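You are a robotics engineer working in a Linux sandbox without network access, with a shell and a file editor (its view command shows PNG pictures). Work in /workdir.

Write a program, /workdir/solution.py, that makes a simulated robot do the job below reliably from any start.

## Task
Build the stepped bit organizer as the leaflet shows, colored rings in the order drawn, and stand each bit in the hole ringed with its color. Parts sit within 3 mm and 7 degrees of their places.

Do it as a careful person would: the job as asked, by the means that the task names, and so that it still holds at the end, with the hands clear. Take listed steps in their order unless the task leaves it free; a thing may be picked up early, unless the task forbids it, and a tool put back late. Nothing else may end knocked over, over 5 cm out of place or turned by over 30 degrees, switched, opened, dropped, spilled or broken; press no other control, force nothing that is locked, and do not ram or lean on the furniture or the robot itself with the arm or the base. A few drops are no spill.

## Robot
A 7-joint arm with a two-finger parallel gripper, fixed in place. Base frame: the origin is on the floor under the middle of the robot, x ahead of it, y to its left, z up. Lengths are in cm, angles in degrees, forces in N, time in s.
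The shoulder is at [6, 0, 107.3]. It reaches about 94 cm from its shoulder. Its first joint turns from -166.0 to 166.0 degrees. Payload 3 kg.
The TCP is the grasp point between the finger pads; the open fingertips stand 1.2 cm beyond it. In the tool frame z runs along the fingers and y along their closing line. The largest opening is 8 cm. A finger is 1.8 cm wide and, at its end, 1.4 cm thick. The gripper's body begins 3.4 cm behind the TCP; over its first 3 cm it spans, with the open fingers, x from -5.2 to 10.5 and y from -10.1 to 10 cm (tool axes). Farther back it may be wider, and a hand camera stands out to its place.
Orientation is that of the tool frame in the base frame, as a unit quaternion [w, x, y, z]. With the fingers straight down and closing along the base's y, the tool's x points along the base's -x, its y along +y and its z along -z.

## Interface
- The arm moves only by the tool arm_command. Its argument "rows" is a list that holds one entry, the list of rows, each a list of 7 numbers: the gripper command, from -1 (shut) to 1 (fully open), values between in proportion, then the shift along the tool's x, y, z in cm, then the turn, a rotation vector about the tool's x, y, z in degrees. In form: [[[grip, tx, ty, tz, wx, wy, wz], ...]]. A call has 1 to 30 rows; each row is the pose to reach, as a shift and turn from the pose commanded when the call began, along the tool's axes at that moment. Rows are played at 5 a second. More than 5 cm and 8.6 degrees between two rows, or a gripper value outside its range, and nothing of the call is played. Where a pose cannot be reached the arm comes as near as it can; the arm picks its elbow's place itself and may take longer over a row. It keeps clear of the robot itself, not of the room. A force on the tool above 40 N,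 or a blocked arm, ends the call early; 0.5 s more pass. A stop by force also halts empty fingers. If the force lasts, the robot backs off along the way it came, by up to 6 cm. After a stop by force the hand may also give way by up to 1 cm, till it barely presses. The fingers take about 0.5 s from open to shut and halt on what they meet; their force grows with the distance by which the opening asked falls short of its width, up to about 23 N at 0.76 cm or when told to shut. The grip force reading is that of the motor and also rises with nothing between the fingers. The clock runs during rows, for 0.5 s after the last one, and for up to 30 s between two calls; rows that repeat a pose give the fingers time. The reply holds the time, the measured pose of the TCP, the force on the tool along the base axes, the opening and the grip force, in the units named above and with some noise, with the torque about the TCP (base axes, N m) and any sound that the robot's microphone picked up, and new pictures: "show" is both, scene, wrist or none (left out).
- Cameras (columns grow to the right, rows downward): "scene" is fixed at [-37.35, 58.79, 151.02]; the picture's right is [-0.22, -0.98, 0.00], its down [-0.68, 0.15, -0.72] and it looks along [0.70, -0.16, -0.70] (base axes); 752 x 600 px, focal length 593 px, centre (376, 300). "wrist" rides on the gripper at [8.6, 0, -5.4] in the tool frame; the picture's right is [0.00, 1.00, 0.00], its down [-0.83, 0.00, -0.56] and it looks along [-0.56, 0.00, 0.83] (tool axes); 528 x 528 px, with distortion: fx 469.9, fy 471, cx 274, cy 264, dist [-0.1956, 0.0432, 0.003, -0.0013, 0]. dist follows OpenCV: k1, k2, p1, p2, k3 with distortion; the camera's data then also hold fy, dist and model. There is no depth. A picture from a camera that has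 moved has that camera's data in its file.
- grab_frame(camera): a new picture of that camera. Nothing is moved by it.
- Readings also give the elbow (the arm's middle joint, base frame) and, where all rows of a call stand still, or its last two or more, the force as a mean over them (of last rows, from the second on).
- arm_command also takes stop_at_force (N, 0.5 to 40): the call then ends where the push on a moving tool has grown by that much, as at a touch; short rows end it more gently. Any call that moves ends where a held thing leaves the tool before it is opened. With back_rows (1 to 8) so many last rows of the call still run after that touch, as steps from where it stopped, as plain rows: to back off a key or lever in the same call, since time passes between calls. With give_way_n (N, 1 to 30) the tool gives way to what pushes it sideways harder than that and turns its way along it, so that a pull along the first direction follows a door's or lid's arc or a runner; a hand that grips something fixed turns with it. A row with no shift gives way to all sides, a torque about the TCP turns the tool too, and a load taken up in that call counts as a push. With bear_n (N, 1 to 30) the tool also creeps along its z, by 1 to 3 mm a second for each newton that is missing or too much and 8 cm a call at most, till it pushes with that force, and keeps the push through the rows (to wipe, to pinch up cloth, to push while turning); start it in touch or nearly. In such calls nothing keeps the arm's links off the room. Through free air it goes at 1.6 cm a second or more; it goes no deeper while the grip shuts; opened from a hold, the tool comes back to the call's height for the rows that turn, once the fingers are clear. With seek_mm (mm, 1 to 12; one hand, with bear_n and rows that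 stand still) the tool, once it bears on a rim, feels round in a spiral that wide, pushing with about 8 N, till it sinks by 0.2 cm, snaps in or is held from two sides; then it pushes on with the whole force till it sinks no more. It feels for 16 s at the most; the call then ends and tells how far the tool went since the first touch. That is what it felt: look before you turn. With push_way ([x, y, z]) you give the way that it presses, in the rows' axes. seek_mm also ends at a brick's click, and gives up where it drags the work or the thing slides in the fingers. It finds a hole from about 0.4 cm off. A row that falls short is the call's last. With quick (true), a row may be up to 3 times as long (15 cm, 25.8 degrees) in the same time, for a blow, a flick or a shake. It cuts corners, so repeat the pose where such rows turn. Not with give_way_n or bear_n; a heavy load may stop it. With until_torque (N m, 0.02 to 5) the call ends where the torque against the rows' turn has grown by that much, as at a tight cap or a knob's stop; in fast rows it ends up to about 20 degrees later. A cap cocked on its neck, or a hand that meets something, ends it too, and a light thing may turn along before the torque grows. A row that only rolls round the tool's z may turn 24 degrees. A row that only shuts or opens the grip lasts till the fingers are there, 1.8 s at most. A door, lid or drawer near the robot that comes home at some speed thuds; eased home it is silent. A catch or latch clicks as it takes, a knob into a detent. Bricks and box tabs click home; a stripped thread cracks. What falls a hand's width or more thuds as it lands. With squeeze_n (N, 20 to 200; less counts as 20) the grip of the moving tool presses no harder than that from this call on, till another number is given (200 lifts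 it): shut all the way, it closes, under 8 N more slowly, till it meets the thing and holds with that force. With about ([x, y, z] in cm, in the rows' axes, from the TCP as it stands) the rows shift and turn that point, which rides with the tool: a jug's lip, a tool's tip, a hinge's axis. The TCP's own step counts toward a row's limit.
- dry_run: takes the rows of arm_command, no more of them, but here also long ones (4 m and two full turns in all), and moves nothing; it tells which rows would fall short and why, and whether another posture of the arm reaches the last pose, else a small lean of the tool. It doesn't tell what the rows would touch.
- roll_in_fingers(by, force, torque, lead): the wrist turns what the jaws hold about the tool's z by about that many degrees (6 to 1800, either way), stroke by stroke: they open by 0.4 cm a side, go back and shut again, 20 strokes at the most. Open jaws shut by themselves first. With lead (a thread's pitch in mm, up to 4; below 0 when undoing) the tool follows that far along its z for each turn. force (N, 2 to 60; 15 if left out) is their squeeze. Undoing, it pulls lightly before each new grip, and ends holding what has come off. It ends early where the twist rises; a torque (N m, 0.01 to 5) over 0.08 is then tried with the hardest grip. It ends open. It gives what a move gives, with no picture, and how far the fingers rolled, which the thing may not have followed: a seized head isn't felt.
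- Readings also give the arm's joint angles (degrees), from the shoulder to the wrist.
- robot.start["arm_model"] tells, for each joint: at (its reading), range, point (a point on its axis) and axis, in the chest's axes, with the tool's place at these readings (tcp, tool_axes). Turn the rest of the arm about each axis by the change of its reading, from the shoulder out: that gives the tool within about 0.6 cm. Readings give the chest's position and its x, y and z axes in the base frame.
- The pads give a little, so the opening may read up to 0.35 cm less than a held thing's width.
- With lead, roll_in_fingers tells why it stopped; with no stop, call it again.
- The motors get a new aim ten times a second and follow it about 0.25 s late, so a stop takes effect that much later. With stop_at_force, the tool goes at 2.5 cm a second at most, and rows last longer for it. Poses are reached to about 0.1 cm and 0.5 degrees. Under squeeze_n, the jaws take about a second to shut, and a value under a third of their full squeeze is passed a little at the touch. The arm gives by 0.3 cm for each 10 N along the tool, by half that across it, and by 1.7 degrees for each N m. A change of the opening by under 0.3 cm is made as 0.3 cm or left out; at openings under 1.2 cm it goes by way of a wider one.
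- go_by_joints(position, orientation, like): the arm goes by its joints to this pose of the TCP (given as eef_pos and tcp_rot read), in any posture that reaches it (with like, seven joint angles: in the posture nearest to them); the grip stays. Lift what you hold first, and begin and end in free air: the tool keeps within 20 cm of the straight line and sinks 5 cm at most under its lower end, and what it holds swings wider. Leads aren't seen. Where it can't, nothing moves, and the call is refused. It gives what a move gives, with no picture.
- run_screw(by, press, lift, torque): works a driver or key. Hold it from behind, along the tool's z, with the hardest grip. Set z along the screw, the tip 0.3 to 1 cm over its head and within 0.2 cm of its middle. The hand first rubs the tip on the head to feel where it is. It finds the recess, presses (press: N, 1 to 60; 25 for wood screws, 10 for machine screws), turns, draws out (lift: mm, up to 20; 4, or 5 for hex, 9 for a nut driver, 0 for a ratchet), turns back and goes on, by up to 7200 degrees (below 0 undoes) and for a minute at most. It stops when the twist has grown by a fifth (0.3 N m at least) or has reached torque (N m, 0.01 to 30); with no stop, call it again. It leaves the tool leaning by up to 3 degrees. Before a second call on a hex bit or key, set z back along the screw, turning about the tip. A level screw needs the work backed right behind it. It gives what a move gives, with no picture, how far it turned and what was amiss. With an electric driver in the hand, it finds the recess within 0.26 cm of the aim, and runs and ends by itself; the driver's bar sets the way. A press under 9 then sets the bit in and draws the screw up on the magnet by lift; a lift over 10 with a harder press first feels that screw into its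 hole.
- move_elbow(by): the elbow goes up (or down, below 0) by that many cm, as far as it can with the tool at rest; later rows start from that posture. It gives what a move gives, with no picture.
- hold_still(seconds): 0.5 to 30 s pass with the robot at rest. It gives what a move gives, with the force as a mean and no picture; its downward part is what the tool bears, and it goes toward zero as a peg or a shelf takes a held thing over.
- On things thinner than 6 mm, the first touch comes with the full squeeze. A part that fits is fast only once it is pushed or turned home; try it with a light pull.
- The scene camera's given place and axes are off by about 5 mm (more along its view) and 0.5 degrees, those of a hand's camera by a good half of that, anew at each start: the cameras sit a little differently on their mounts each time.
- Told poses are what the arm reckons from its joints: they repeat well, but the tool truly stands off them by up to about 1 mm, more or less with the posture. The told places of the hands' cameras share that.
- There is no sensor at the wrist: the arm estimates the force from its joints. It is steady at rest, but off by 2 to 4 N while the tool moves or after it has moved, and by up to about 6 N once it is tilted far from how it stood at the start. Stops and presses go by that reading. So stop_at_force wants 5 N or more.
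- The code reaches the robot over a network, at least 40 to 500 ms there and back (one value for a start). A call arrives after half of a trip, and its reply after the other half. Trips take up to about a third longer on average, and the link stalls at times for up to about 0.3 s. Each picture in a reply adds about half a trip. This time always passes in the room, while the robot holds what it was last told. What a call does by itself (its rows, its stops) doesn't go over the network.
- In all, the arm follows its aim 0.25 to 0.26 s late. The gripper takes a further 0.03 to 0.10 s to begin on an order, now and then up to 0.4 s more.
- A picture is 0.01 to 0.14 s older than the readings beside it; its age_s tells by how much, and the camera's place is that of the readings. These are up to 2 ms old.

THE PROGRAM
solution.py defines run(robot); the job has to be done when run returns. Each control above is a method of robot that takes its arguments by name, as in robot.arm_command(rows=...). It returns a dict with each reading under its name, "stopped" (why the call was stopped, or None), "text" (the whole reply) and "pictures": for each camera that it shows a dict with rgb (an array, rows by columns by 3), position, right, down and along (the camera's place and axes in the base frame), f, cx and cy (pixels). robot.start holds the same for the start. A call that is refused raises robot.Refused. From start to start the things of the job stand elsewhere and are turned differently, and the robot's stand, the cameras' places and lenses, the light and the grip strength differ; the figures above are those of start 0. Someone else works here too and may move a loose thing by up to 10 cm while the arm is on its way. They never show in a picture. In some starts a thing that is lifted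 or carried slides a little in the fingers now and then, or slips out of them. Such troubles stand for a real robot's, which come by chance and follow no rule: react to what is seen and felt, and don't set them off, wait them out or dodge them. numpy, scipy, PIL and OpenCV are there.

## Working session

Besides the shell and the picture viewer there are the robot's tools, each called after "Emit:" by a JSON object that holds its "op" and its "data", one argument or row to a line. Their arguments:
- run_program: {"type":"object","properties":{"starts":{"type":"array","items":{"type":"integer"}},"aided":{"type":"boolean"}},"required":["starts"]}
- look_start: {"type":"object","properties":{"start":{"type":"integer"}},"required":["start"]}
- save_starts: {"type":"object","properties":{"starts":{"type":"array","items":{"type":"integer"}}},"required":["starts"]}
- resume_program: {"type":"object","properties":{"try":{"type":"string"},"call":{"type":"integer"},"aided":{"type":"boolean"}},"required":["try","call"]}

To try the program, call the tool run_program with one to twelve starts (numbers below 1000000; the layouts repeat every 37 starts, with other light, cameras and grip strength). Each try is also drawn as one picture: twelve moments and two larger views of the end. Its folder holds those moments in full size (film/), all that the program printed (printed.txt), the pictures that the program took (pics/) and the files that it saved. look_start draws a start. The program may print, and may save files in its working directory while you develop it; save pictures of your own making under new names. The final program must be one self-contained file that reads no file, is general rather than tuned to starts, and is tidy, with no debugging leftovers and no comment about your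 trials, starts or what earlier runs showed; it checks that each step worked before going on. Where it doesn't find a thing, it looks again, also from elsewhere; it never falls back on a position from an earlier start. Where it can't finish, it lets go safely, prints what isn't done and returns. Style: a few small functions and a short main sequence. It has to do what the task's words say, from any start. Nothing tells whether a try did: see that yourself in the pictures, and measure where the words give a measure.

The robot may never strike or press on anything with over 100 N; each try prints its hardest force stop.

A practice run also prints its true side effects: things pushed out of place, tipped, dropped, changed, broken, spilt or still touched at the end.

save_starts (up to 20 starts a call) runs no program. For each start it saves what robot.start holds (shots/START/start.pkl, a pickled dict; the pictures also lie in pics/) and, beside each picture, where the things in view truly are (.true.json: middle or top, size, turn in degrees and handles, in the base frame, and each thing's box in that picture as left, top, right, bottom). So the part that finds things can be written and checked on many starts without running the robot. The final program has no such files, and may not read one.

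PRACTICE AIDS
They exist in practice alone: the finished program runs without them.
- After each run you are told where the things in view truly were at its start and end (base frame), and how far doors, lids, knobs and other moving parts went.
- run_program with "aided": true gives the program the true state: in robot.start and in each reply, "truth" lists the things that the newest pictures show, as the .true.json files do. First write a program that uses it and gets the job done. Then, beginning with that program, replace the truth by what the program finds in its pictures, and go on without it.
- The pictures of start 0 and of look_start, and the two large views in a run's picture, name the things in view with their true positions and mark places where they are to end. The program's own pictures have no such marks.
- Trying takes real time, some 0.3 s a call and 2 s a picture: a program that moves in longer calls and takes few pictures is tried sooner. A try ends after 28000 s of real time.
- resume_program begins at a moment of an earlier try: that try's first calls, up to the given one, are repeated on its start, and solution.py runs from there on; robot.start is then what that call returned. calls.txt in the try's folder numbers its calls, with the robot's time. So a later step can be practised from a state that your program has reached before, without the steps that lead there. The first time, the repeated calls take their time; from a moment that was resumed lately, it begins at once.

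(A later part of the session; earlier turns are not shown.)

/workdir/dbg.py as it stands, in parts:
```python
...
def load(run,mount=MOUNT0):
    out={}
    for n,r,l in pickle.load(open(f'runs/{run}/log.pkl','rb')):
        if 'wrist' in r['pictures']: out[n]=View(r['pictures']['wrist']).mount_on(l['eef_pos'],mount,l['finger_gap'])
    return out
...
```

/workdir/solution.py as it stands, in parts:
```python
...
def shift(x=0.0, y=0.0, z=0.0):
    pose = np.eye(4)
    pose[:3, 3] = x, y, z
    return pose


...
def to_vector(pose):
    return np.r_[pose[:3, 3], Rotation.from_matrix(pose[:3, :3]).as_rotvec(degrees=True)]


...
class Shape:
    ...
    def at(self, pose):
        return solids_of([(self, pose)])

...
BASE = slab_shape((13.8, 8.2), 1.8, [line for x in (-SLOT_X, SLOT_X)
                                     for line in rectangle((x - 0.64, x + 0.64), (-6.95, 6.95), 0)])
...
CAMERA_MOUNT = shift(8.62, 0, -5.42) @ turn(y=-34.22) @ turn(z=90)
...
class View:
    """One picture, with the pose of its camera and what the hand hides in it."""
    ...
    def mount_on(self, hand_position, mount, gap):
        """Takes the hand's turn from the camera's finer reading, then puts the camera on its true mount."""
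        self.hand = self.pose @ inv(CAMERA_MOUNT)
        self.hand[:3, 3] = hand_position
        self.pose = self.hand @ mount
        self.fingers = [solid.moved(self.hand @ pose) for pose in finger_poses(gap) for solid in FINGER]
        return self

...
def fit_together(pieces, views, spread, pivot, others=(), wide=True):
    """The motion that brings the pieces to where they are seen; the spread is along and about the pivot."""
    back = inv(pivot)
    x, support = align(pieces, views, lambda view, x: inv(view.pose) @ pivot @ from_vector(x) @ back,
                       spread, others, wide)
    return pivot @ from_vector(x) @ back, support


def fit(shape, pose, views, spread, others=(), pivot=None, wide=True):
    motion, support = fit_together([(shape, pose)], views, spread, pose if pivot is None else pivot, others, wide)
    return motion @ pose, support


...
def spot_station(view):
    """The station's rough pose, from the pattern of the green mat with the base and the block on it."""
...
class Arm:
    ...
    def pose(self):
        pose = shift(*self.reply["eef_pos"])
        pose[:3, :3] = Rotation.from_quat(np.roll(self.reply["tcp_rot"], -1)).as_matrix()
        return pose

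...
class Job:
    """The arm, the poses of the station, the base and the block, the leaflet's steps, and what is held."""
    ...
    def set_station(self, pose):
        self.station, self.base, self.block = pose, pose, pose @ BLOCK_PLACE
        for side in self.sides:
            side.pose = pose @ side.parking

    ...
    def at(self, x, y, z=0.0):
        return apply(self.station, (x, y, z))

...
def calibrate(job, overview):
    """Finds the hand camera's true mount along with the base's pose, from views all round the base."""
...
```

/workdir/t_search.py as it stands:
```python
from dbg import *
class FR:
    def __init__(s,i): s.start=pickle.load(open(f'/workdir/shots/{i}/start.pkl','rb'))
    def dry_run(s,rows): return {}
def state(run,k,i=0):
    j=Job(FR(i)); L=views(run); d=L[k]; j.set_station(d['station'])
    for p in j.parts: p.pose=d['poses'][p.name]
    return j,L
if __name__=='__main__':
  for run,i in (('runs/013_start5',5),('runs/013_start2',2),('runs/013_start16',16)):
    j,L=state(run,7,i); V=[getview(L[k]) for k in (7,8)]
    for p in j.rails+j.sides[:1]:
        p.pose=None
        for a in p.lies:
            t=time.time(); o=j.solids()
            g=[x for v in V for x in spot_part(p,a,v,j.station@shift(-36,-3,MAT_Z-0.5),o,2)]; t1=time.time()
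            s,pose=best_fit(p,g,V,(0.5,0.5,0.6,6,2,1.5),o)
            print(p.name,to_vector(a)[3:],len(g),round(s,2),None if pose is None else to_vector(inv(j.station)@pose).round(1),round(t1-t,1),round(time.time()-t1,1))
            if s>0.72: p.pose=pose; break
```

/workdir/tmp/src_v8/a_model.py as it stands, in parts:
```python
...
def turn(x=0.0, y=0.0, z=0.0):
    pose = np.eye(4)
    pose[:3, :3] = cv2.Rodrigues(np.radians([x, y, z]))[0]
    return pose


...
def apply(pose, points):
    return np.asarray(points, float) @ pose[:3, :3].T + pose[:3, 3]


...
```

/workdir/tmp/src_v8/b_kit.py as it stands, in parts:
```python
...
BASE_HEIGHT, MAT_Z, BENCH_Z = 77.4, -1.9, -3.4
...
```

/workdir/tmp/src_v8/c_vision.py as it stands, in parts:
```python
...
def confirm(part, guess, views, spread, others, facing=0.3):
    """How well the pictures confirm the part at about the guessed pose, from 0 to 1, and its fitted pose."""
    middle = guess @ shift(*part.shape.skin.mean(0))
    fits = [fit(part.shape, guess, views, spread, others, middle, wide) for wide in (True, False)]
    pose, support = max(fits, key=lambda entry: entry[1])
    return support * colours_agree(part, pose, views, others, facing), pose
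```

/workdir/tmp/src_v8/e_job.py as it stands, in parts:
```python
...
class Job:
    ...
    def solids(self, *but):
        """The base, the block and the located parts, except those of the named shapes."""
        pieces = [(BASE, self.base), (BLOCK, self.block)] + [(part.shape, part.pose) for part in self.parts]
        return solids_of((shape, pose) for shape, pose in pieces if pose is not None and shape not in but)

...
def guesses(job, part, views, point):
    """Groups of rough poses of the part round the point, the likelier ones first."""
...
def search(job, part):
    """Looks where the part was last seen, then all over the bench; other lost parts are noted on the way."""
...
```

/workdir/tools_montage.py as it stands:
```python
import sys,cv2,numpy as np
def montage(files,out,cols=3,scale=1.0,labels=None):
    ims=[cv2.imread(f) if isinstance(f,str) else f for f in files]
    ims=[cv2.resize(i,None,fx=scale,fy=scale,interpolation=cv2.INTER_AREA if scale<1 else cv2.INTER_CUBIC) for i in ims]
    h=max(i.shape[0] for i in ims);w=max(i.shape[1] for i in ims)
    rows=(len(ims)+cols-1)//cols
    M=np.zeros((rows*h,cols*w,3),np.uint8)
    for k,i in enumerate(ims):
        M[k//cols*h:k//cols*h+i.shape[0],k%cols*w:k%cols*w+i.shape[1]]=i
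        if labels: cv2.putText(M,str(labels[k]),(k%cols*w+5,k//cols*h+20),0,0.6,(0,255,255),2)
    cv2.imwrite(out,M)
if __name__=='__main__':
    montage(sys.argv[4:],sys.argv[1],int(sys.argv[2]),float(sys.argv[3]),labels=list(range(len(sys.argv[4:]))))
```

View /workdir/tmp/m.png

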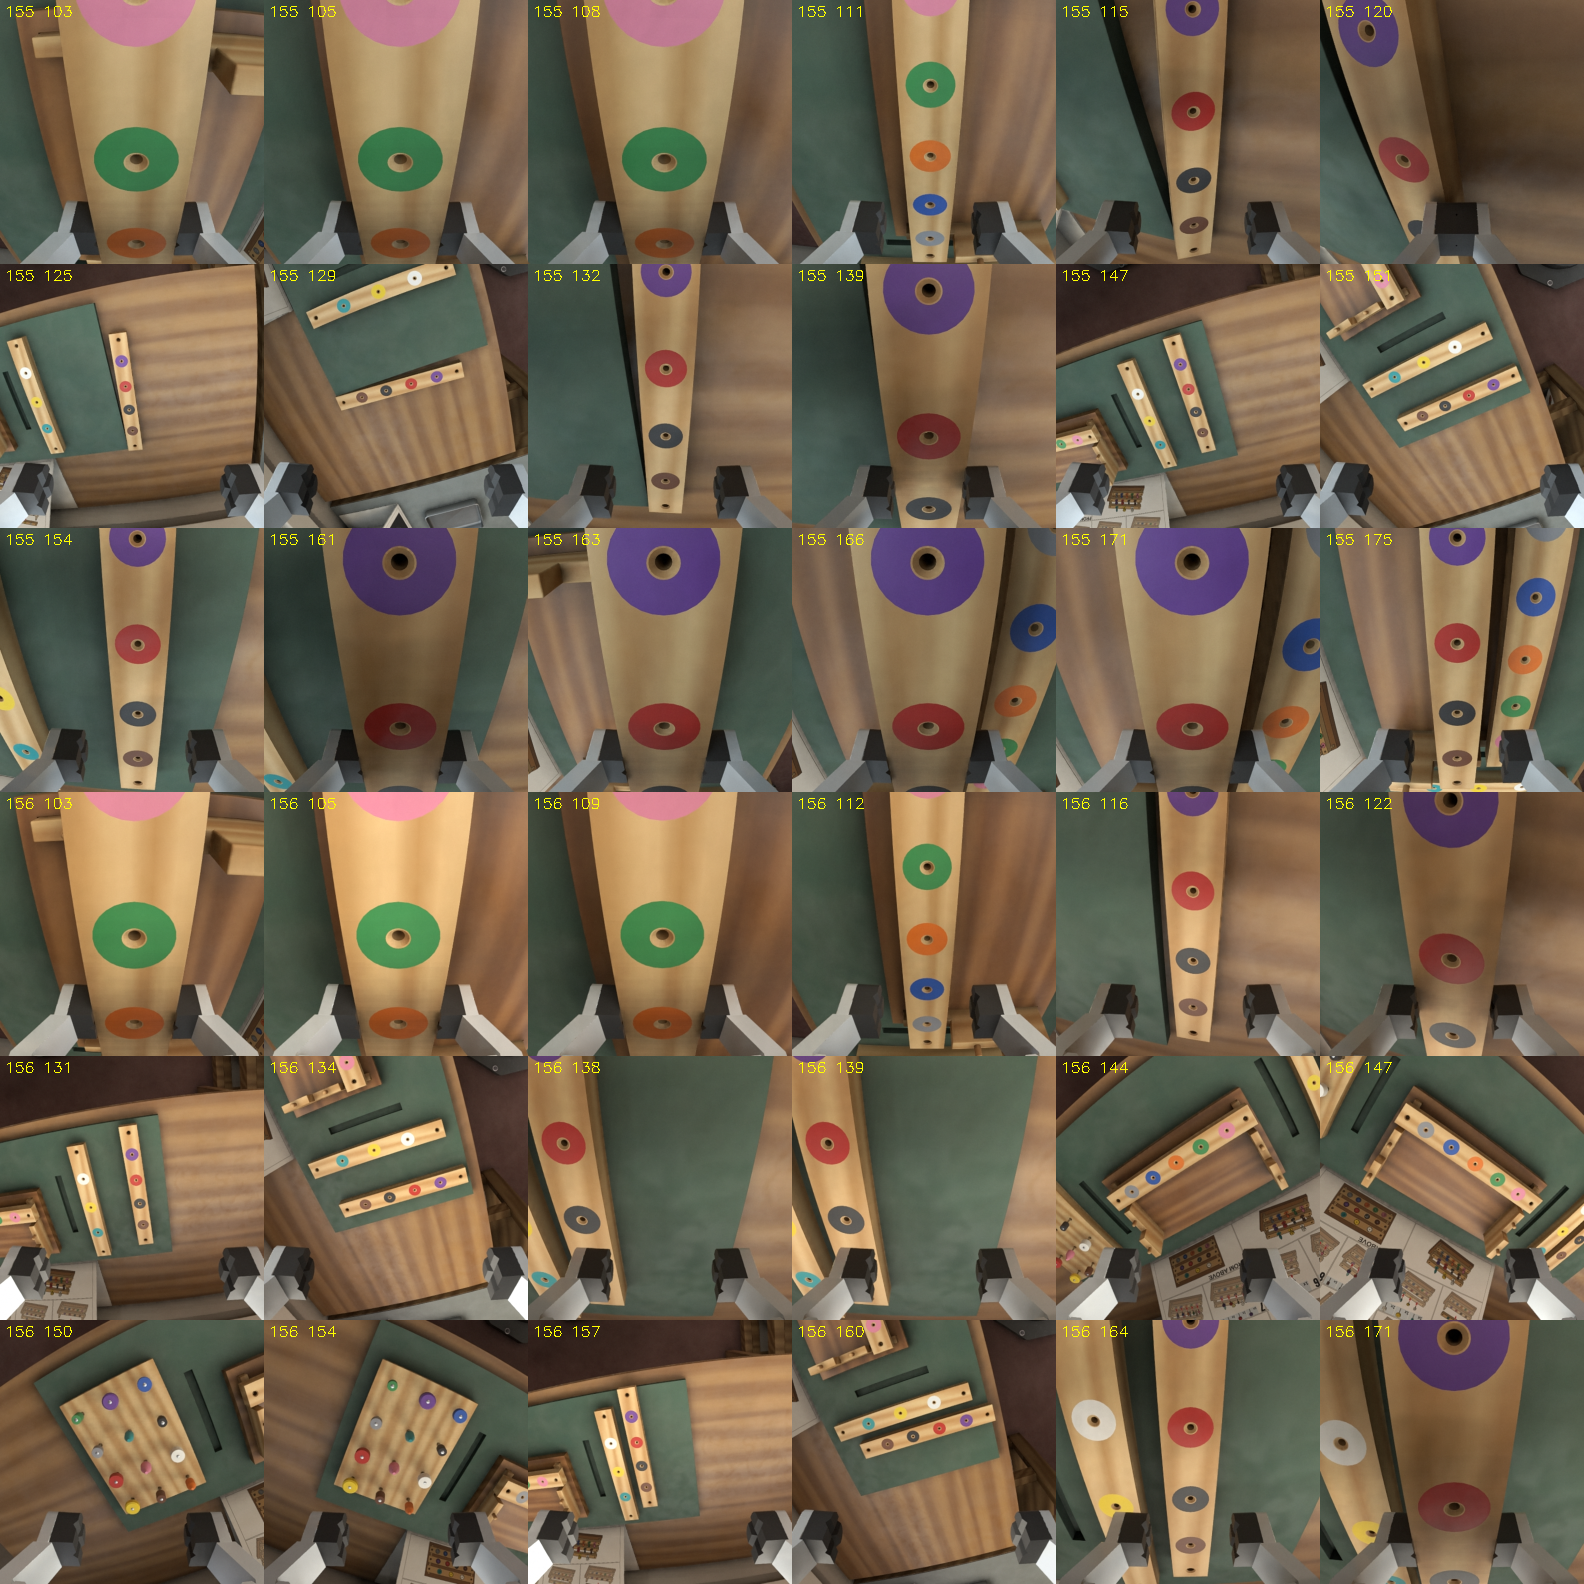

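View /workdir/runs/036_start167/film.png

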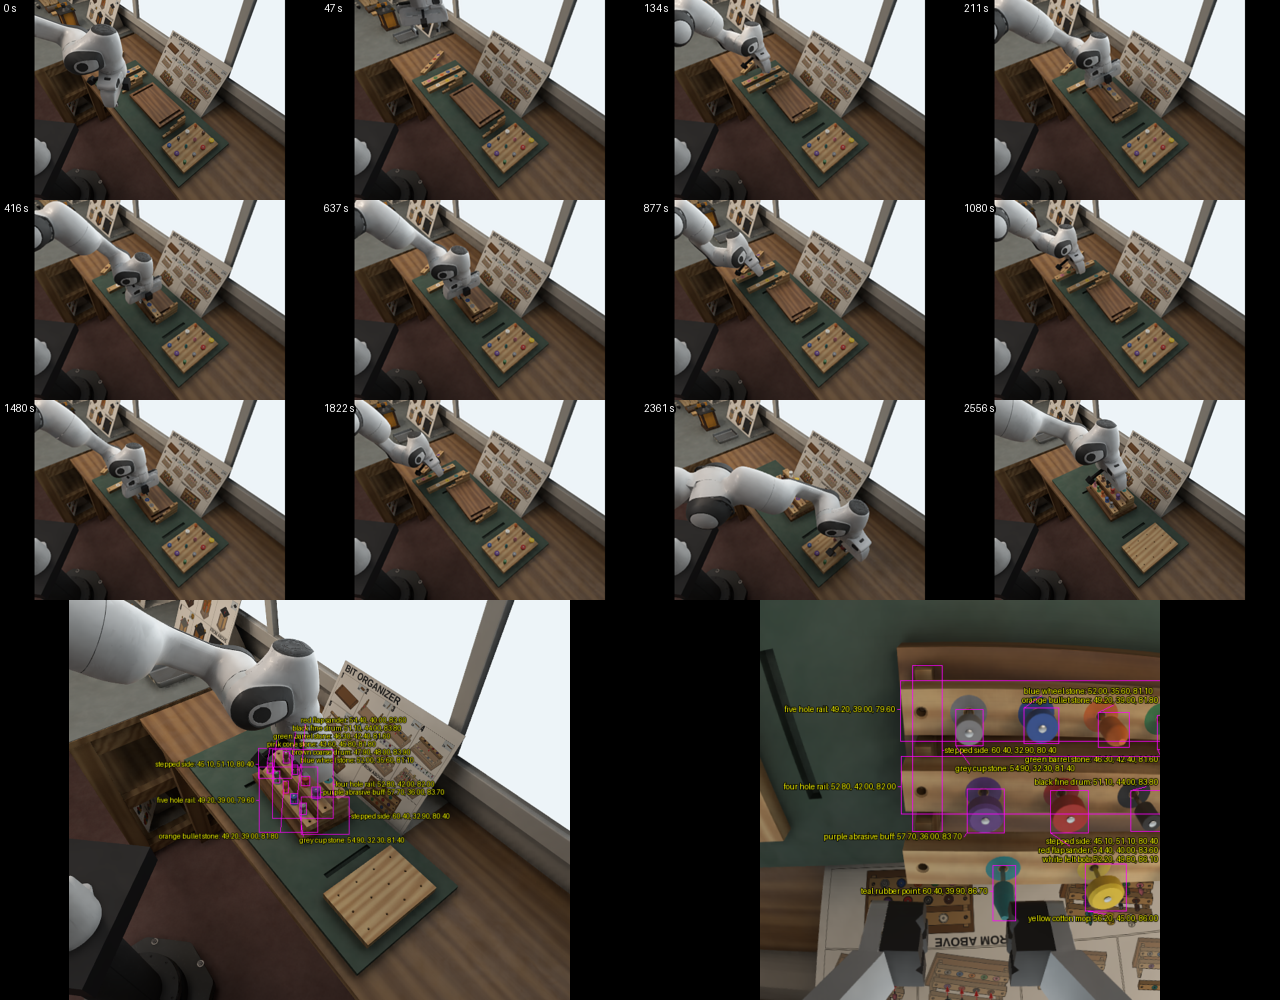

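```bash
cd /workdir; sed -n 1,150p runs/036_start167/calls.txt | cut -c1-150 | awk 'NR>45'; cat dbg.py; cat t_loc2.py; cat devtail.py
```

```text
46 93.7 s arm_command
47 94.7 s arm_command
48 95.2 s dry_run
49 98.2 s arm_command
50 99.3 s arm_command
51 99.8 s dry_run
52 101.3 s arm_command
53 103.8 s arm_command
54 105.4 s arm_command
55 107.3 s arm_command
56 108.4 s arm_command
57 111.0 s arm_command
58 112.1 s arm_command
59 115.5 s arm_command
60 116.6 s arm_command
61 117.9 s arm_command
62 119.0 s arm_command
63 120.4 s arm_command
64 121.4 s arm_command
65 122.7 s arm_command
66 124.4 s arm_command
67 125.5 s arm_command
68 127.2 s arm_command
69 128.8 s arm_command
70 129.9 s arm_command
71 130.4 s dry_run
72 134.1 s arm_command
73 135.2 s arm_command
74 135.9 s dry_run
75 137.4 s arm_command
76 139.8 s arm_command
77 141.3 s arm_command
78 143.2 s arm_command
79 144.2 s arm_command
80 150.4 s arm_command
81 151.3 s arm_command
82 152.4 s arm_command
83 155.8 s arm_command
84 156.9 s arm_command
85 159.3 s arm_command
86 164.2 s arm_command
87 165.3 s arm_command
88 166.4 s arm_command
89 168.6 s arm_command
90 170.9 s arm_command
91 172.0 s arm_command
92 175.5 s arm_command
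93 176.6 s arm_command
94 178.2 s arm_command
95 179.9 s arm_command
96 184.7 s arm_command
97 185.6 s arm_command
98 186.7 s arm_command
99 189.0 s arm_command
100 191.3 s arm_command
101 192.4 s arm_command
102 195.7 s arm_command
103 196.7 s arm_command
104 198.3 s arm_command
105 200.0 s arm_command
106 204.9 s arm_command
107 205.8 s arm_command
108 206.9 s arm_command
109 208.9 s arm_command
110 211.2 s arm_command
111 212.3 s arm_command
112 215.6 s arm_command
113 216.7 s arm_command
114 218.1 s arm_command
115 219.8 s arm_command
116 224.7 s arm_command
117 225.6 s arm_command
118 226.6 s arm_command
119 228.9 s arm_command
120 231.2 s arm_command
121 232.3 s arm_command
122 235.5 s arm_command
123 236.6 s arm_command
124 238.1 s arm_command
125 240.2 s arm_command
126 245.1 s arm_command
127 246.0 s arm_command
128 247.1 s arm_command
129 249.2 s arm_command
130 251.4 s arm_command
131 252.5 s arm_command
132 255.8 s arm_command
133 256.8 s arm_command
134 258.3 s arm_command
135 260.0 s arm_command
136 264.9 s arm_command
137 265.8 s arm_command
138 266.9 s arm_command
139 269.2 s arm_command
140 270.2 s arm_command
141 271.8 s arm_command
142 272.0 s dry_run
143 277.2 s arm_command
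144 278.1 s arm_command
145 280.2 s arm_command
146 281.5 s arm_command
147 283.2 s arm_command
148 283.4 s dry_run
149 286.7 s arm_command
150 287.8 s arm_command
import pickle,json,time,sys
import sol
from sol import *
from tools_montage import montage
np.set_printoptions(precision=3,suppress=True,linewidth=200)
def image(v,g=0.65):
    return (255*np.clip(v.light,0,1)**(g/2.2)).astype(np.uint8)[...,::-1].copy()
def draw(v,items,others=(),scale=1,im=None):
    im=image(v) if im is None else im
    if scale!=1: im=cv2.resize(im,None,fx=scale,fy=scale,interpolation=cv2.INTER_CUBIC)
    for k,(shape,pose) in enumerate(items):
        t=Trace((shape,pose),v,lambda view,x: inv(view.pose),np.zeros(1),others)
        for p in t.pixels: cv2.circle(im,tuple(int(round(16*((q+.5)*scale-.5))) for q in p),12,[(0,255,0),(255,255,0),(0,255,255),(255,0,255)][k%4],-1,cv2.LINE_AA,4)
    return im
MOUNT0=CAMERA_MOUNT@from_vector([-0.135,0.19,0.68,-0.13,-0.16,0.08])
S0=shift(43.55,46.4,77.4)@turn(z=-45)@shift(0,3)
def load(run,mount=MOUNT0):
    out={}
    for n,r,l in pickle.load(open(f'runs/{run}/log.pkl','rb')):
        if 'wrist' in r['pictures']: out[n]=View(r['pictures']['wrist']).mount_on(l['eef_pos'],mount,l['finger_gap'])
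    return out
import glob
class FakeRobot:
    def __init__(s): s.start=pickle.load(open('/workdir/shots/0/start.pkl','rb'))
PARTS={p.name:p for p in Job(FakeRobot()).parts}
def rundir(run): return glob.glob(f'/workdir/runs/{run:03d}_*')[0] if isinstance(run,int) else run
def views(run):
    L=pickle.load(open(rundir(run)+'/views.pkl','rb')); return L
def getview(d,mount=None):
    v=View(dict(d['pic'],rgb=cv2.imdecode(d['pic']['rgb'],1))).mount_on(d['eef'],d['mount'] if mount is None else mount,d['gap']); v.d=d; return v
def overlay(L,i,scale=1):
    """view i with the state as it stood at the next picture (so after this one's fit)"""
    v=getview(L[i]); n=L[min(i+1,len(L)-1)]; items=[(PARTS[k].shape,p) for k,p in L[i]['poses'].items() if p is not None]
    held=[]
    if L[i]['held']: held=[(PARTS[L[i]['held']].shape,v.hand@(n['hold'] if n['held']==L[i]['held'] else L[i]['hold']))]
    solids=[s for sh,p in held for s in sh.at(p)]
    im=draw(v,held,scale=scale); 
    for sh,p in items:
        t=Trace((sh,p),v,lambda view,x: inv(view.pose),np.zeros(1),solids)
        for q in t.pixels: cv2.circle(im,tuple(int(round(16*((a+.5)*scale-.5))) for a in q),10,(255,255,0),-1,cv2.LINE_AA,4)
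    return im
if __name__=='__main__':
    L=views(int(sys.argv[1])); idx=[int(a) for a in sys.argv[2:]]
    montage([overlay(L,i) for i in idx],'/workdir/tmp/m.png',min(4,len(idx)),0.8 if len(idx)>3 else 1,labels=idx)
from dbg import *
from t_search import FR
def job_at(run,k):
    L=views(run); j=Job(FR(int(run.split('start')[1])%37)); j.set_station(L[k]['station'])
    for p in j.parts: p.pose=L[k]['poses'][p.name]; p.done=p.pose is not None and norm((p.pose-j.base@p.goal)[:3,3])<0.8
    return j,L
def diagnose(run,k,colour,point=None):
    j,L=job_at(run,k); V=[getview(L[i]) for i in range(k-2,k+1)]; b=[b for b in j.bits if b.colour==colour][0]; b.pose=None; S=j.station
    point=np.mean([v.pose[:3,3]+v.pose[:3,2]*26 for v in V],0)
    print(run,k,colour,'point',apply(inv(S),point).round(1))
    others=j.solids(); out=[]
    for g in guesses(j,b,V,point):
        if not g: continue
        R=sorted([(*confirm(b,x,V,b.wide_spread,others),) for x in g],key=lambda r:-r[0])
        print('  head',apply(inv(S)@g[0],(0,0,HEAD_MIDDLE)).round(1),[(round(s,2),round(lean(p)),plausible(j,b,p)) for s,p in R[:4]]); out.append(R[0])
    return j,V,b,out
if __name__=='__main__':
    diagnose('runs/027_start63',65,'teal'); diagnose('runs/027_start63',71,'teal')


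# ===== development only =====
import pickle as _pickle, time as _time, traceback as _tb
np.set_printoptions(precision=2, suppress=True, linewidth=200)
_LOG, _VIEWS, _JOB = [], [], []
def _fmt(a):
    if isinstance(a, np.ndarray) and a.shape == (4, 4): return str(to_vector(a).round(2))
    if isinstance(a, (float, np.floating)): return f"{a:.2f}"
    return str(a)
def note(*a):
    t = _JOB[0].arm.reply.get("time_s", 0) if _JOB else 0
    if a and a[0] in ("take", "SETBACK") and _JOB: a = (*a, "J", np.round(_JOB[0].arm.reply["joint angles"]).astype(int), "sag", _JOB[0].arm.sag)
    _LOG.append(f"{t:.0f}s v{len(_VIEWS)-1} " + " ".join(_fmt(x) for x in a))
    if _JOB: open("notes.txt", "a").write(_LOG[-1] + "\n")
_look = Arm.look
def _look2(self):
    v = _look(self); j = _JOB[0]
    _VIEWS.append(dict(pic=self.reply["pictures"]["wrist"], eef=self.reply["eef_pos"], gap=self.gap, mount=self.mount, t=self.reply["time_s"],
                       station=j.station, held=j.held and j.held.name, hold=j.hold, poses={p.name: p.pose for p in j.parts}, truth=self.reply.get("truth")))
    return v
Arm.look = _look2
_play = Arm.play
def _play2(self, poses, **o):
    r = _play(self, poses, **o)
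    if r and not o: note("STOP", r, self.reply["ft_force"])
    return r
Arm.play = _play2
_grip = Arm.grip
def _grip2(self, *a, **o):
    before = self.pose; _grip(self, *a, **o)
    if o or self.reply["stopped"]: note("GRIP", self.reply["stopped"], inv(before) @ self.pose, self.reply["ft_force"], self.gap)
Arm.grip = _grip2
_init = Job.__init__
def _init2(self, robot):
    _init(self, robot); _JOB[:] = [self]
Job.__init__ = _init2
_run = run
def run(robot):
    t = _time.process_time(); _LOG.clear(); _VIEWS.clear()
    try:
        _run(robot)
    except Exception:
        note("CRASH", _tb.format_exc()); print(_tb.format_exc()[-600:])
    note("cpu", _time.process_time() - t)
    for v in _VIEWS:
        v["pic"] = dict(v["pic"], rgb=cv2.imencode(".jpg", v["pic"]["rgb"], [cv2.IMWRITE_JPEG_QUALITY, 97, cv2.IMWRITE_JPEG_SAMPLING_FACTOR, cv2.IMWRITE_JPEG_SAMPLING_FACTOR_444])[1])
    _pickle.dump(_VIEWS, open("views.pkl", "wb"))
```

```bash
cd /workdir; cat > sheet.py <<'EOF'
import cv2,glob,numpy as np,sys
run,a,b=sys.argv[1],int(sys.argv[2]),int(sys.argv[3]); size=int(sys.argv[4]) if len(sys.argv)>4 else 264
fs=[f for f in glob.glob(f'runs/{run}/pics/*wrist.png') if a<=int(f.split('/')[-1].split('_')[0])<=b]
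fs.sort(key=lambda f:int(f.split('/')[-1].split('_')[0])); n=1584//size
M=np.zeros((-(-len(fs)//n)*size,n*size,3),np.uint8)
for i,f in enumerate(fs):
    im=cv2.resize(cv2.imread(f),(size,size),interpolation=cv2.INTER_AREA); im=(255*(im/255)**0.75).astype(np.uint8); cv2.putText(im,f.split('/')[-1].split('_')[0],(4,16),0,0.5,(0,255,255))
    M[size*(i//n):size*(i//n+1),size*(i%n):size*(i%n+1)]=im
cv2.imwrite('tmp/m.png',M); print(len(fs))
EOF
python sheet.py 036_start167 30 125
```

```text
24
```

View /workdir/tmp/m.png

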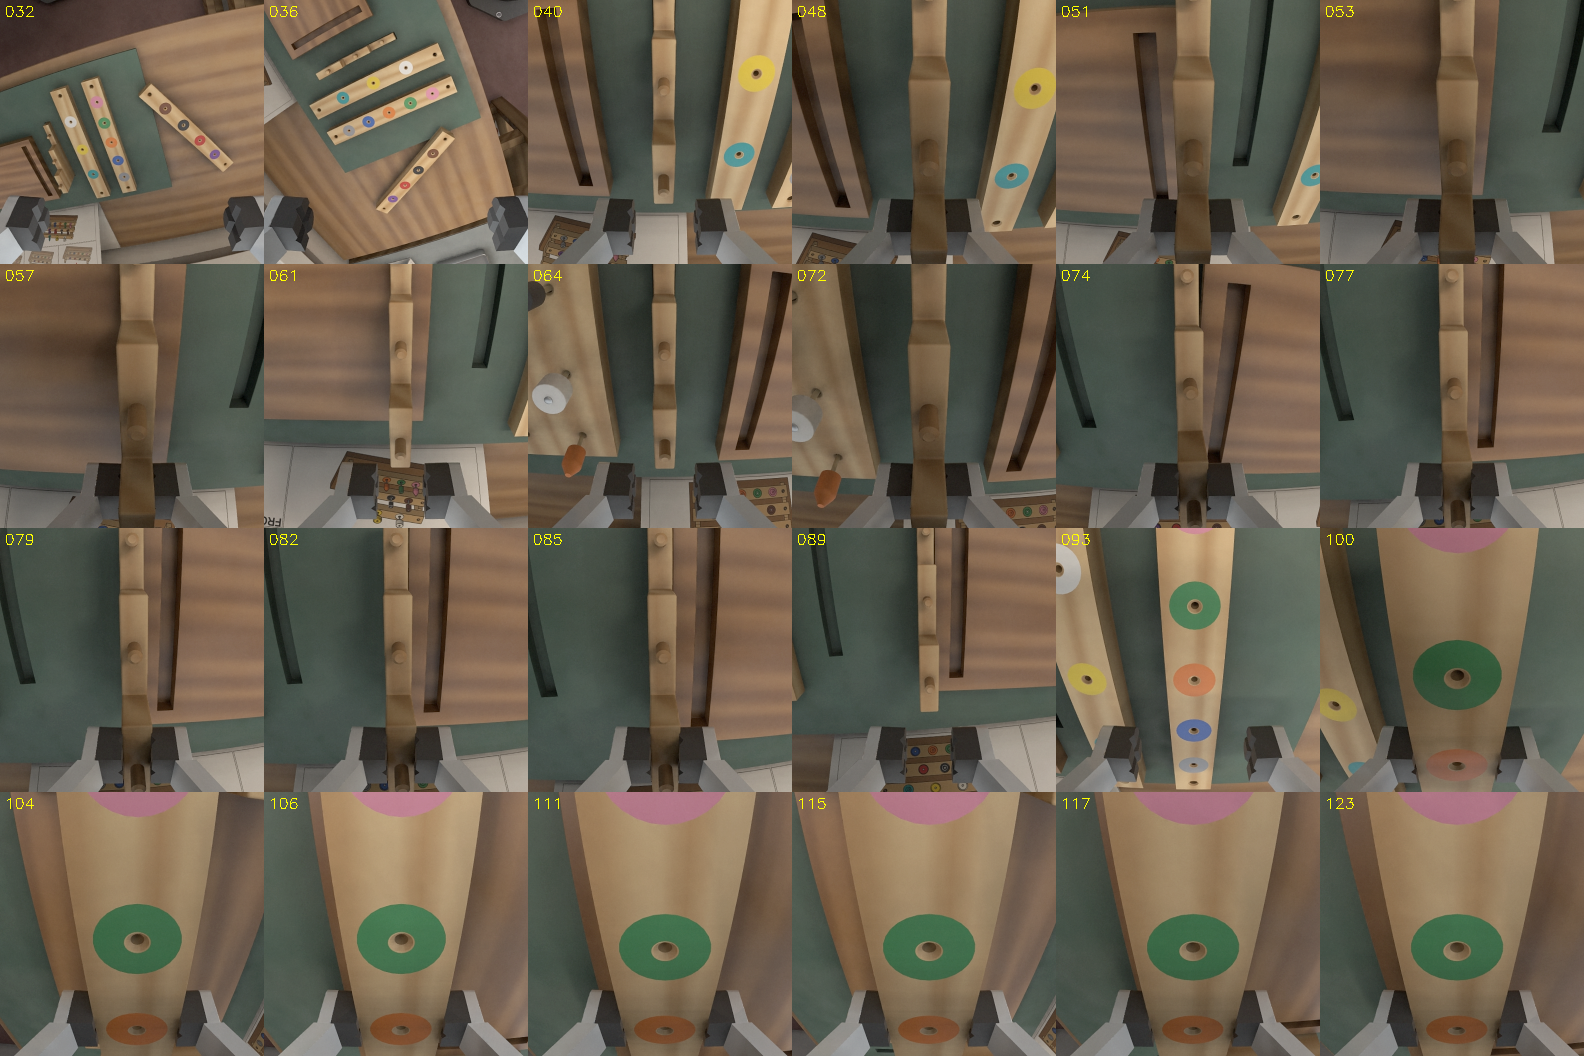

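```bash
cd /workdir; ./build.sh >/dev/null; cp tmp/solution_034.py solution.py; cat build.sh; cat > plain.py <<'EOF'
"""Views from a plain run's saved pictures (told mount)."""
from dbg import *
def pv(run,n,gap=1.2,mount=CAMERA_MOUNT):
    f=f'runs/{run}/pics/{n:03d}_wrist'; d=json.load(open(f+'.json')); d['rgb']=cv2.imread(f+'.png')[...,::-1].copy()
    v=View(d); hand=v.pose@inv(CAMERA_MOUNT); return v.mount_on(hand[:3,3],mount,gap)
def numbers(run): return sorted(int(f.split('/')[-1].split('_')[0]) for f in glob.glob(f'runs/{run}/pics/*wrist.png'))
def calibrated(run,start):
    """Job with station and mount from the run's first five pictures."""
    from t_search import FR
    j=Job(FR(start%37)); ns=[n for n in numbers(run) if n>0][:5]
    rough=spot_station(View(j.arm.robot.start['pictures']['scene'])); j.set_station(rough)
    v0=pv(run,ns[0],8); pose,s=fit(BASE,rough,[v0],(1.5,1.5,0.4,0.3,0.3,1.5)); j.set_station(pose)
    it=iter(ns[1:]); j.look_at=lambda *a,**k: pv(run,next(it),8)
    calibrate(j,v0); return j
EOF
cat > t_167.py <<'EOF'
from plain import *
run='036_start167'; j=calibrated(run,167); S=j.station; m=j.arm.mount; print(to_vector(S),to_vector(inv(CAMERA_MOUNT)@m))
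side=j.sides[1]; hold=inv(side.grips[0].pose)
for n in (72,74,77,79,82,85):
    v=pv(run,n,1.2,m); best=(0,None)
    for g in side.grips[::4]:
      for dz in (0,1,2,3):
        e=v.hand@shift(z=dz)@inv(g.pose); p,s=fit(side.shape,e,[v],(0.5,0.1,0.7,5,7,2),[],v.hand)
        if s>best[0]: best=(s,p,g)
    s,p,g=best; print(n,'hand',to_vector(inv(S)@v.hand)[:3],'slide',to_vector(inv(v.hand)@p@g.pose),'foot',to_vector(inv(S)@p),round(s,2))
    others=side.shape.at(p); R=[]
    for x,y in product((-6,-4,-2,0,2),(-2,0,2)):
        q=S@shift(x,y); mo,s=fit_together([(BASE,q)],[v],(1,1,0.01,0.01,0.01,3),q@side.goal,others); R.append((s,to_vector(inv(S)@mo@q)))
    R.sort(key=lambda r:-r[0]); print('    base',[(round(s,2),x[[0,1,5]].round(1)) for s,x in R[:3]])
    for sp in ((0.15,0.15,0.04,0.05,0.05,0.3),(0.7,0.7,0.04,0.05,0.05,2),(2.5,2.5,0.04,0.05,0.05,5)):
        mo,s=fit_together([(BASE,S)],[v],sp,S@side.goal,others); print('      ',sp[0],round(s,2),to_vector(inv(S)@mo@S)[[0,1,5]])
EOF
python t_167.py; python sheet.py 036_start170 36 80 396
```

```text
#!/bin/bash
cd /workdir; cat src/[a-z]_*.py devtail.py > sol.py; cp sol.py solution.py; python -c "import sol"
[ 56.337  37.793  77.401  -0.001  -0.002 -45.016] [-0.069  0.113  0.34  -0.21   0.317 -0.043]
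72 hand [18.486  0.618  5.884] slide [ 0.004 -0.027 -0.201 -0.042 -0.493 -0.117] foot [18.478 -2.939  0.255  0.465  0.244 -0.166] 0.9
    base [(np.float64(0.75), array([-0. ,  0.1, -0. ])), (np.float64(0.75), array([-0. ,  0.1, -0. ])), (np.float64(0.75), array([-0. ,  0.1, -0. ]))]
       0.15 0.75 [-0.028  0.059 -0.038]
       0.7 0.75 [-0.031  0.067 -0.038]
       2.5 0.75 [-0.031  0.068 -0.038]
74 hand [ 9.442 -0.877  7.742] slide [ -0.358  -0.097   1.792   3.004 -11.298  -0.095] foot [ 9.914 -3.032 -0.401 10.46  -3.312  0.244] 0.81
    base [(np.float64(0.86), array([-4.5, -0.1, -2.7])), (np.float64(0.86), array([-4.5, -0.1, -2.7])), (np.float64(0.86), array([-4.5, -0.1, -2.7]))]
       0.15 0.08 [-0.062 -0.262  0.065]
       0.7 0.35 [-1.893 -0.245 -2.652]
       2.5 0.77 [-3.235 -0.168 -2.785]
77 hand [10.073  2.743  7.694] slide [ -0.367  -0.082   1.758   2.475 -11.924  -0.198] foot [ 9.825 -0.708  0.03   1.114  0.671 -2.667] 0.78
    base [(np.float64(0.97), array([-4.6, -0.1, -2.8])), (np.float64(0.96), array([-4.6, -0.1, -2.8])), (np.float64(0.93), array([-3.3, -0.2, -2.7]))]
       0.15 0.05 [-0.454 -0.017 -0.02 ]
       0.7 0.19 [-0.689 -0.351 -2.289]
       2.5 0.93 [-3.283 -0.207 -2.739]
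79 hand [10.088  2.77   8.01 ] slide [ -0.326  -0.079   1.752   2.505 -11.583  -0.153] foot [ 9.847 -0.84   0.419  0.126  0.549 -2.691] 0.76
    base [(np.float64(0.97), array([-4.5, -0.1, -2.7])), (np.float64(0.97), array([-4.5, -0.1, -2.7])), (np.float64(0.94), array([-3.3, -0.2, -2.7]))]
       0.15 0.05 [-0.425 -0.072  0.027]
       0.7 0.3 [-2.003 -0.29  -2.065]
       2.5 0.94 [-3.27  -0.185 -2.73 ]
82 hand [10.17  2.85  7.98] slide [ -0.419  -0.078   1.847   2.521 -11.066  -0.05 ] foot [10.043 -0.898  0.385 -1.557 -0.186 -2.317] 0.77
    base [(np.float64(0.98), array([-4.6, -0.1, -2.8])), (np.float64(0.98), array([-4.6, -0.1, -2.8])), (np.float64(0.98), array([-4.6, -0.1, -2.8]))]
       0.15 0.06 [-0.325 -0.041  0.002]
       0.7 0.32 [-1.768 -0.3   -2.251]
       2.5 0.98 [-4.573 -0.126 -2.764]
85 hand [10.147  2.859  6.143] slide [ -0.382  -0.072   1.802   2.326 -11.428  -0.068] foot [ 9.922 -0.927 -1.399 -1.575  0.323 -2.798] 0.79
    base [(np.float64(0.97), array([-4.6, -0.1, -2.7])), (np.float64(0.97), array([-4.6, -0.1, -2.7])), (np.float64(0.97), array([-4.6, -0.1, -2.7]))]
       0.15 0.07 [-0.432 -0.022 -0.03 ]
       0.7 0.32 [-1.977 -0.292 -2.287]
       2.5 0.96 [-3.292 -0.198 -2.705]
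11
```

View /workdir/tmp/m.png

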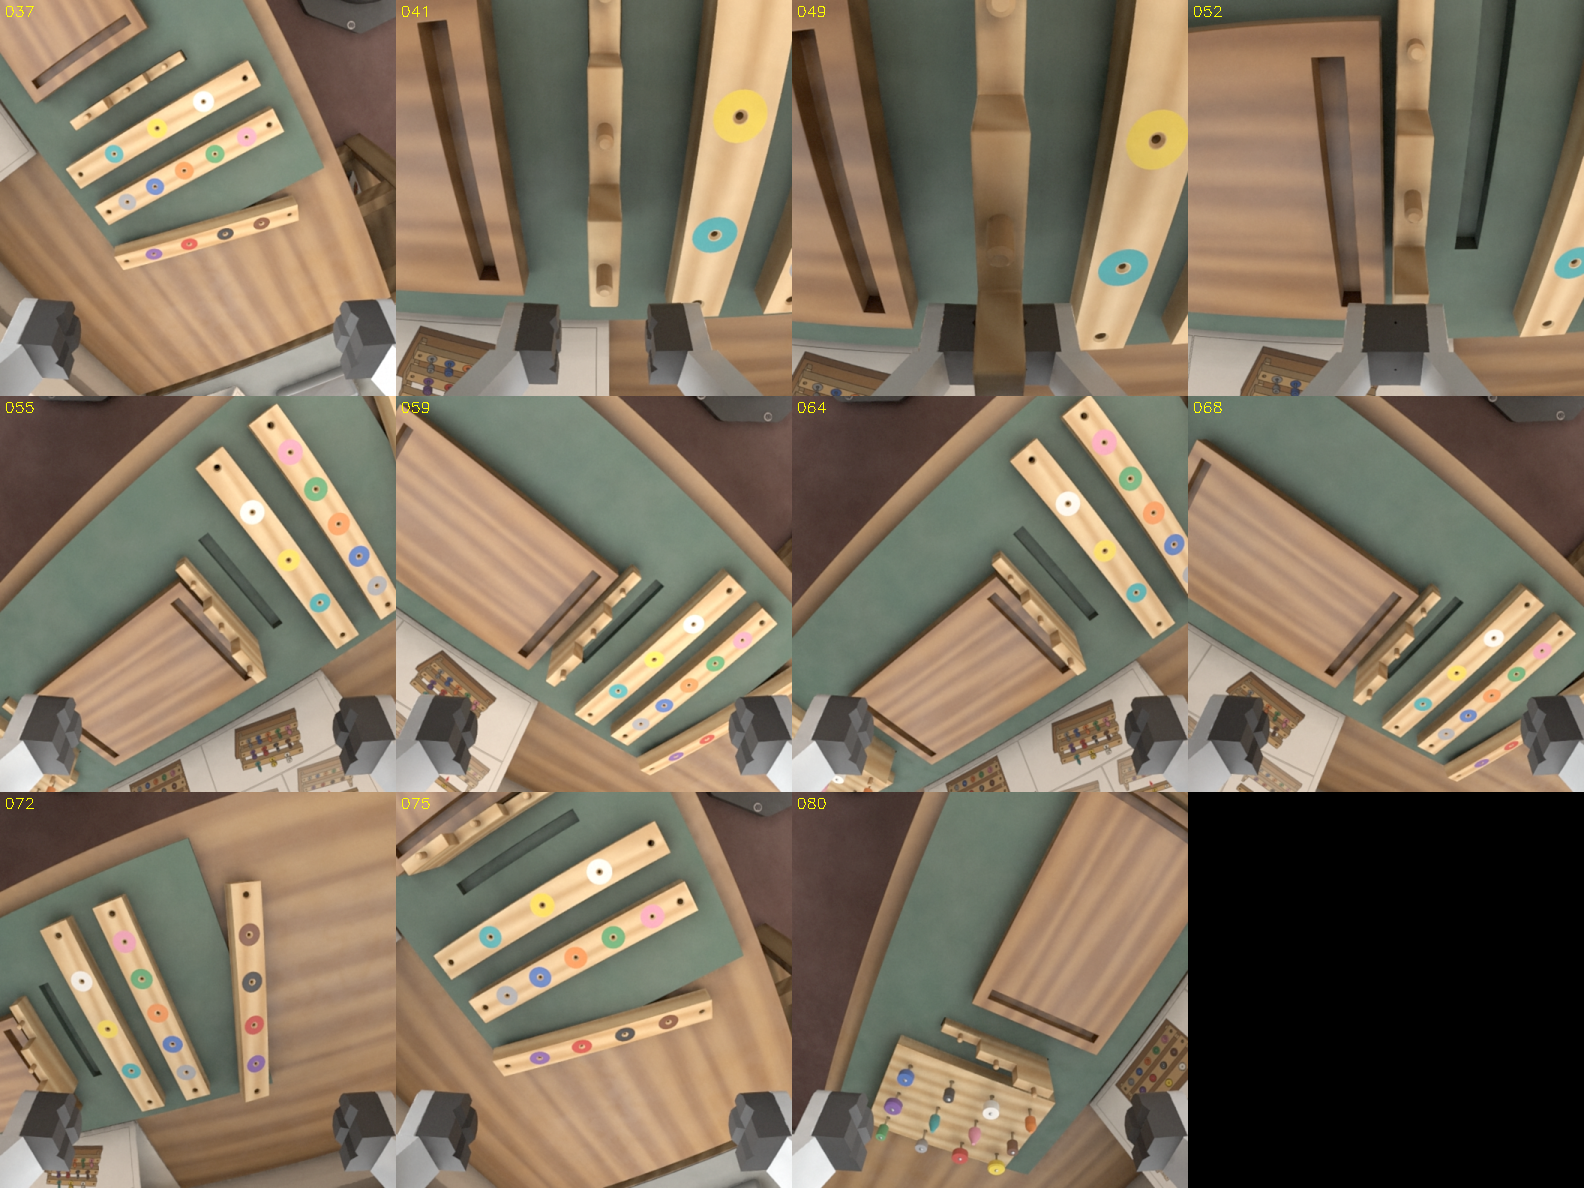

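```bash
cd /workdir; cat > t_170.py <<'EOF'
from plain import *
run='036_start170'; j=calibrated(run,170); S=j.station; m=j.arm.mount
side=j.sides[0]; side.pose=None
V=[pv(run,n,8,m) for n in (55,59)]
true=S@shift(-14.96,-2.86,MAT_Z)
print('true guess',[ (round(s,2),to_vector(inv(S)@p)) for s,p in [confirm(side,true,V,side.wide_spread,j.solids())]])
point=apply(S,(-14,-2,MAT_Z)); t=time.time()
for g in guesses(j,side,V,point):
    print([(to_vector(inv(S)@x).round(0)[[0,1,5]].tolist(),round(confirm(side,x,V,side.wide_spread,j.solids())[0],2)) for x in g])
print(time.time()-t)
for dx,dy,a in ((1,0,0),(2,0,0),(0,1,0),(0,2,0),(1,1,5),(1.5,1.5,10),(3,0,0)):
    s,p=confirm(side,true@shift(dx,dy)@turn(z=a),V,side.wide_spread,j.solids()); print(dx,dy,a,round(s,2))
EOF
python t_170.py
grep -n "note(" src/*.py | cut -c1-170
python - <<'EOF'
import glob,re,collections,numpy as np
D=collections.defaultdict(list)
for f in glob.glob('/workdir/runs/02[6-9]_*/notes.txt')+glob.glob('/workdir/runs/03[1-3]_*/notes.txt'):
    cur=None
    for l in open(f):
        m=re.search(r' take (.*?(side|rail|bit))',l)
        if m: cur=m.group(1) if m.group(2)!='bit' else 'bit'
        if ' place [' in l: D[cur].append(float(l.split()[-1]))
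for k,v in D.items(): print(k,len(v),np.percentile(v,[0,1,5,25,50]).round(2))
EOF
```

```text
true guess [(np.float64(0.72), array([-14.946,  -2.724,  -1.947,  -0.046,  -0.216,  -0.974]))]
[([-12.0, 0.0, -0.0], np.float64(0.2)), ([-19.0, -3.0, -0.0], np.float64(0.37))]
[([-24.0, -8.0, 6.0], np.float64(0.31)), ([-30.0, -9.0, 6.0], np.float64(0.47)), ([-23.0, -9.0, -5.0], np.float64(0.37)), ([-29.0, -9.0, -5.0], np.float64(0.47))]
[([-29.0, -9.0, -154.0], np.float64(0.38)), ([-28.0, 2.0, -154.0], np.float64(0.37)), ([-26.0, -9.0, 5.0], np.float64(0.35)), ([-18.0, 17.0, 39.0], np.float64(0.13))]
[([-26.0, -9.0, 151.0], np.float64(0.34)), ([-29.0, -9.0, -5.0], np.float64(0.33)), ([-26.0, -9.0, 151.0], np.float64(0.35)), ([-26.0, -3.0, 151.0], np.float64(0.3))]
[([-26.0, -4.0, 9.0], np.float64(0.33)), ([-15.0, -17.0, -55.0], np.float64(0.08)), ([-18.0, 18.0, 34.0], np.float64(0.12)), ([-27.0, -4.0, 4.0], np.float64(0.34))]
[([6.0, 20.0, 64.0], np.float64(0.27)), ([-12.0, 21.0, -38.0], np.float64(0.13)), ([-27.0, -4.0, 125.0], np.float64(0.33)), ([-27.0, -9.0, 125.0], np.float64(0.27))]
[([-22.0, -8.0, -171.0], np.float64(0.36)), ([-29.0, -8.0, -166.0], np.float64(0.36)), ([-25.0, -8.0, 5.0], np.float64(0.38)), ([-25.0, -0.0, 5.0], np.float64(0.29))]
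[([-22.0, -8.0, -5.0], np.float64(0.26)), ([-29.0, -9.0, -5.0], np.float64(0.31)), ([-25.0, -8.0, 167.0], np.float64(0.37)), ([-25.0, 1.0, 167.0], np.float64(0.41))]
[([-24.0, -9.0, 6.0], np.float64(0.43)), ([-24.0, -3.0, 6.0], np.float64(0.41)), ([-22.0, -9.0, -5.0], np.float64(0.42)), ([-22.0, -3.0, -5.0], np.float64(0.35))]
[([-28.0, -9.0, -154.0], np.float64(0.45)), ([-28.0, 0.0, -154.0], np.float64(0.36)), ([-25.0, -9.0, 5.0], np.float64(0.33)), ([-17.0, 15.0, 34.0], np.float64(0.14))]
[([-28.0, -9.0, 0.0], np.float64(0.4)), ([-28.0, 0.0, 0.0], np.float64(0.4)), ([-25.0, -9.0, -154.0], np.float64(0.34)), ([-14.0, 15.0, -15.0], np.float64(0.1))]
[([-1.0, -3.0, -51.0], np.float64(0.12)), ([-5.0, -3.0, -55.0], np.float64(0.15)), ([2.0, -3.0, -46.0], np.float64(0.12)), ([-5.0, -3.0, -51.0], np.float64(0.16))]
[([-26.0, -9.0, 125.0], np.float64(0.3)), ([-26.0, -5.0, 122.0], np.float64(0.15)), ([-2.0, -3.0, 52.0], np.float64(0.13)), ([5.0, -3.0, 52.0], np.float64(0.13))]
[([-22.0, -8.0, -171.0], np.float64(0.39)), ([-28.0, -9.0, -166.0], np.float64(0.36)), ([-24.0, -9.0, 5.0], np.float64(0.42)), ([-24.0, -2.0, 5.0], np.float64(0.38))]
[([-22.0, -9.0, -5.0], np.float64(0.36)), ([-28.0, -9.0, -5.0], np.float64(0.29)), ([-24.0, -9.0, 167.0], np.float64(0.43)), ([-24.0, 1.0, 167.0], np.float64(0.39))]
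30.802627086639404
1 0 0 0.72
2 0 0 0.72
0 1 0 0.73
0 2 0 0.73
1 1 5 0.72
1.5 1.5 10 0.73
3 0 0 0.34
src/d_arm.py:128:            note("ELBOW", self.reply["joint angles"], self.sag, inv(self.aim) @ self.pose)
src/e_job.py:147:    note("calibrate", x + change, support)
src/e_job.py:166:    note("track", inv(pieces[0][1]) @ found, best)
src/e_job.py:182:        note("bit", bits[i].colour, k, distances[i, k])
src/e_job.py:240:    note("locate", part.name, best, None if part.pose is None else inv(job.station) @ part.pose)
src/e_job.py:265:    note("inspect", part.name, score, inv(part.pose) @ pose)
src/f_plan.py:100:    note("take", part.name, inv(job.station) @ pick, plan.opening, plan.grip.cost, inv(job.station) @ plan.place.pose)
src/f_plan.py:130:    note("rings", score)
src/f_plan.py:165:    note("hold", inv(view.hand) @ pose @ inv(job.hold), support, job.arm.gap)
src/f_plan.py:180:    note("place", inv(place.pose) @ motion @ place.pose, support)
src/f_plan.py:203:        note("line up", inv(over @ target) @ pose, miss)
src/f_plan.py:221:        note("touch", inv(target) @ arm.pose @ job.hold)
src/f_plan.py:226:        note("down", inv(target) @ pose, arm.reply["ft_force"])
src/f_plan.py:293:    note("seated?", inv(job.goal(part).pose) @ part.pose)
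src/f_plan.py:328:        note("SETBACK", name, str(setback), job.station is not None and inv(job.station) @ job.arm.pose)
left side 43 [0.93 0.93 0.94 0.96 0.96]
right side 44 [0.84 0.85 0.87 0.91 0.93]
five hole rail 47 [0.54 0.54 0.59 0.65 0.69]
four hole rail 50 [0.65 0.66 0.68 0.74 0.78]
three hole rail 47 [0.   0.35 0.77 0.8  0.82]
bit 394 [0.72 0.76 0.83 0.87 0.89]
```

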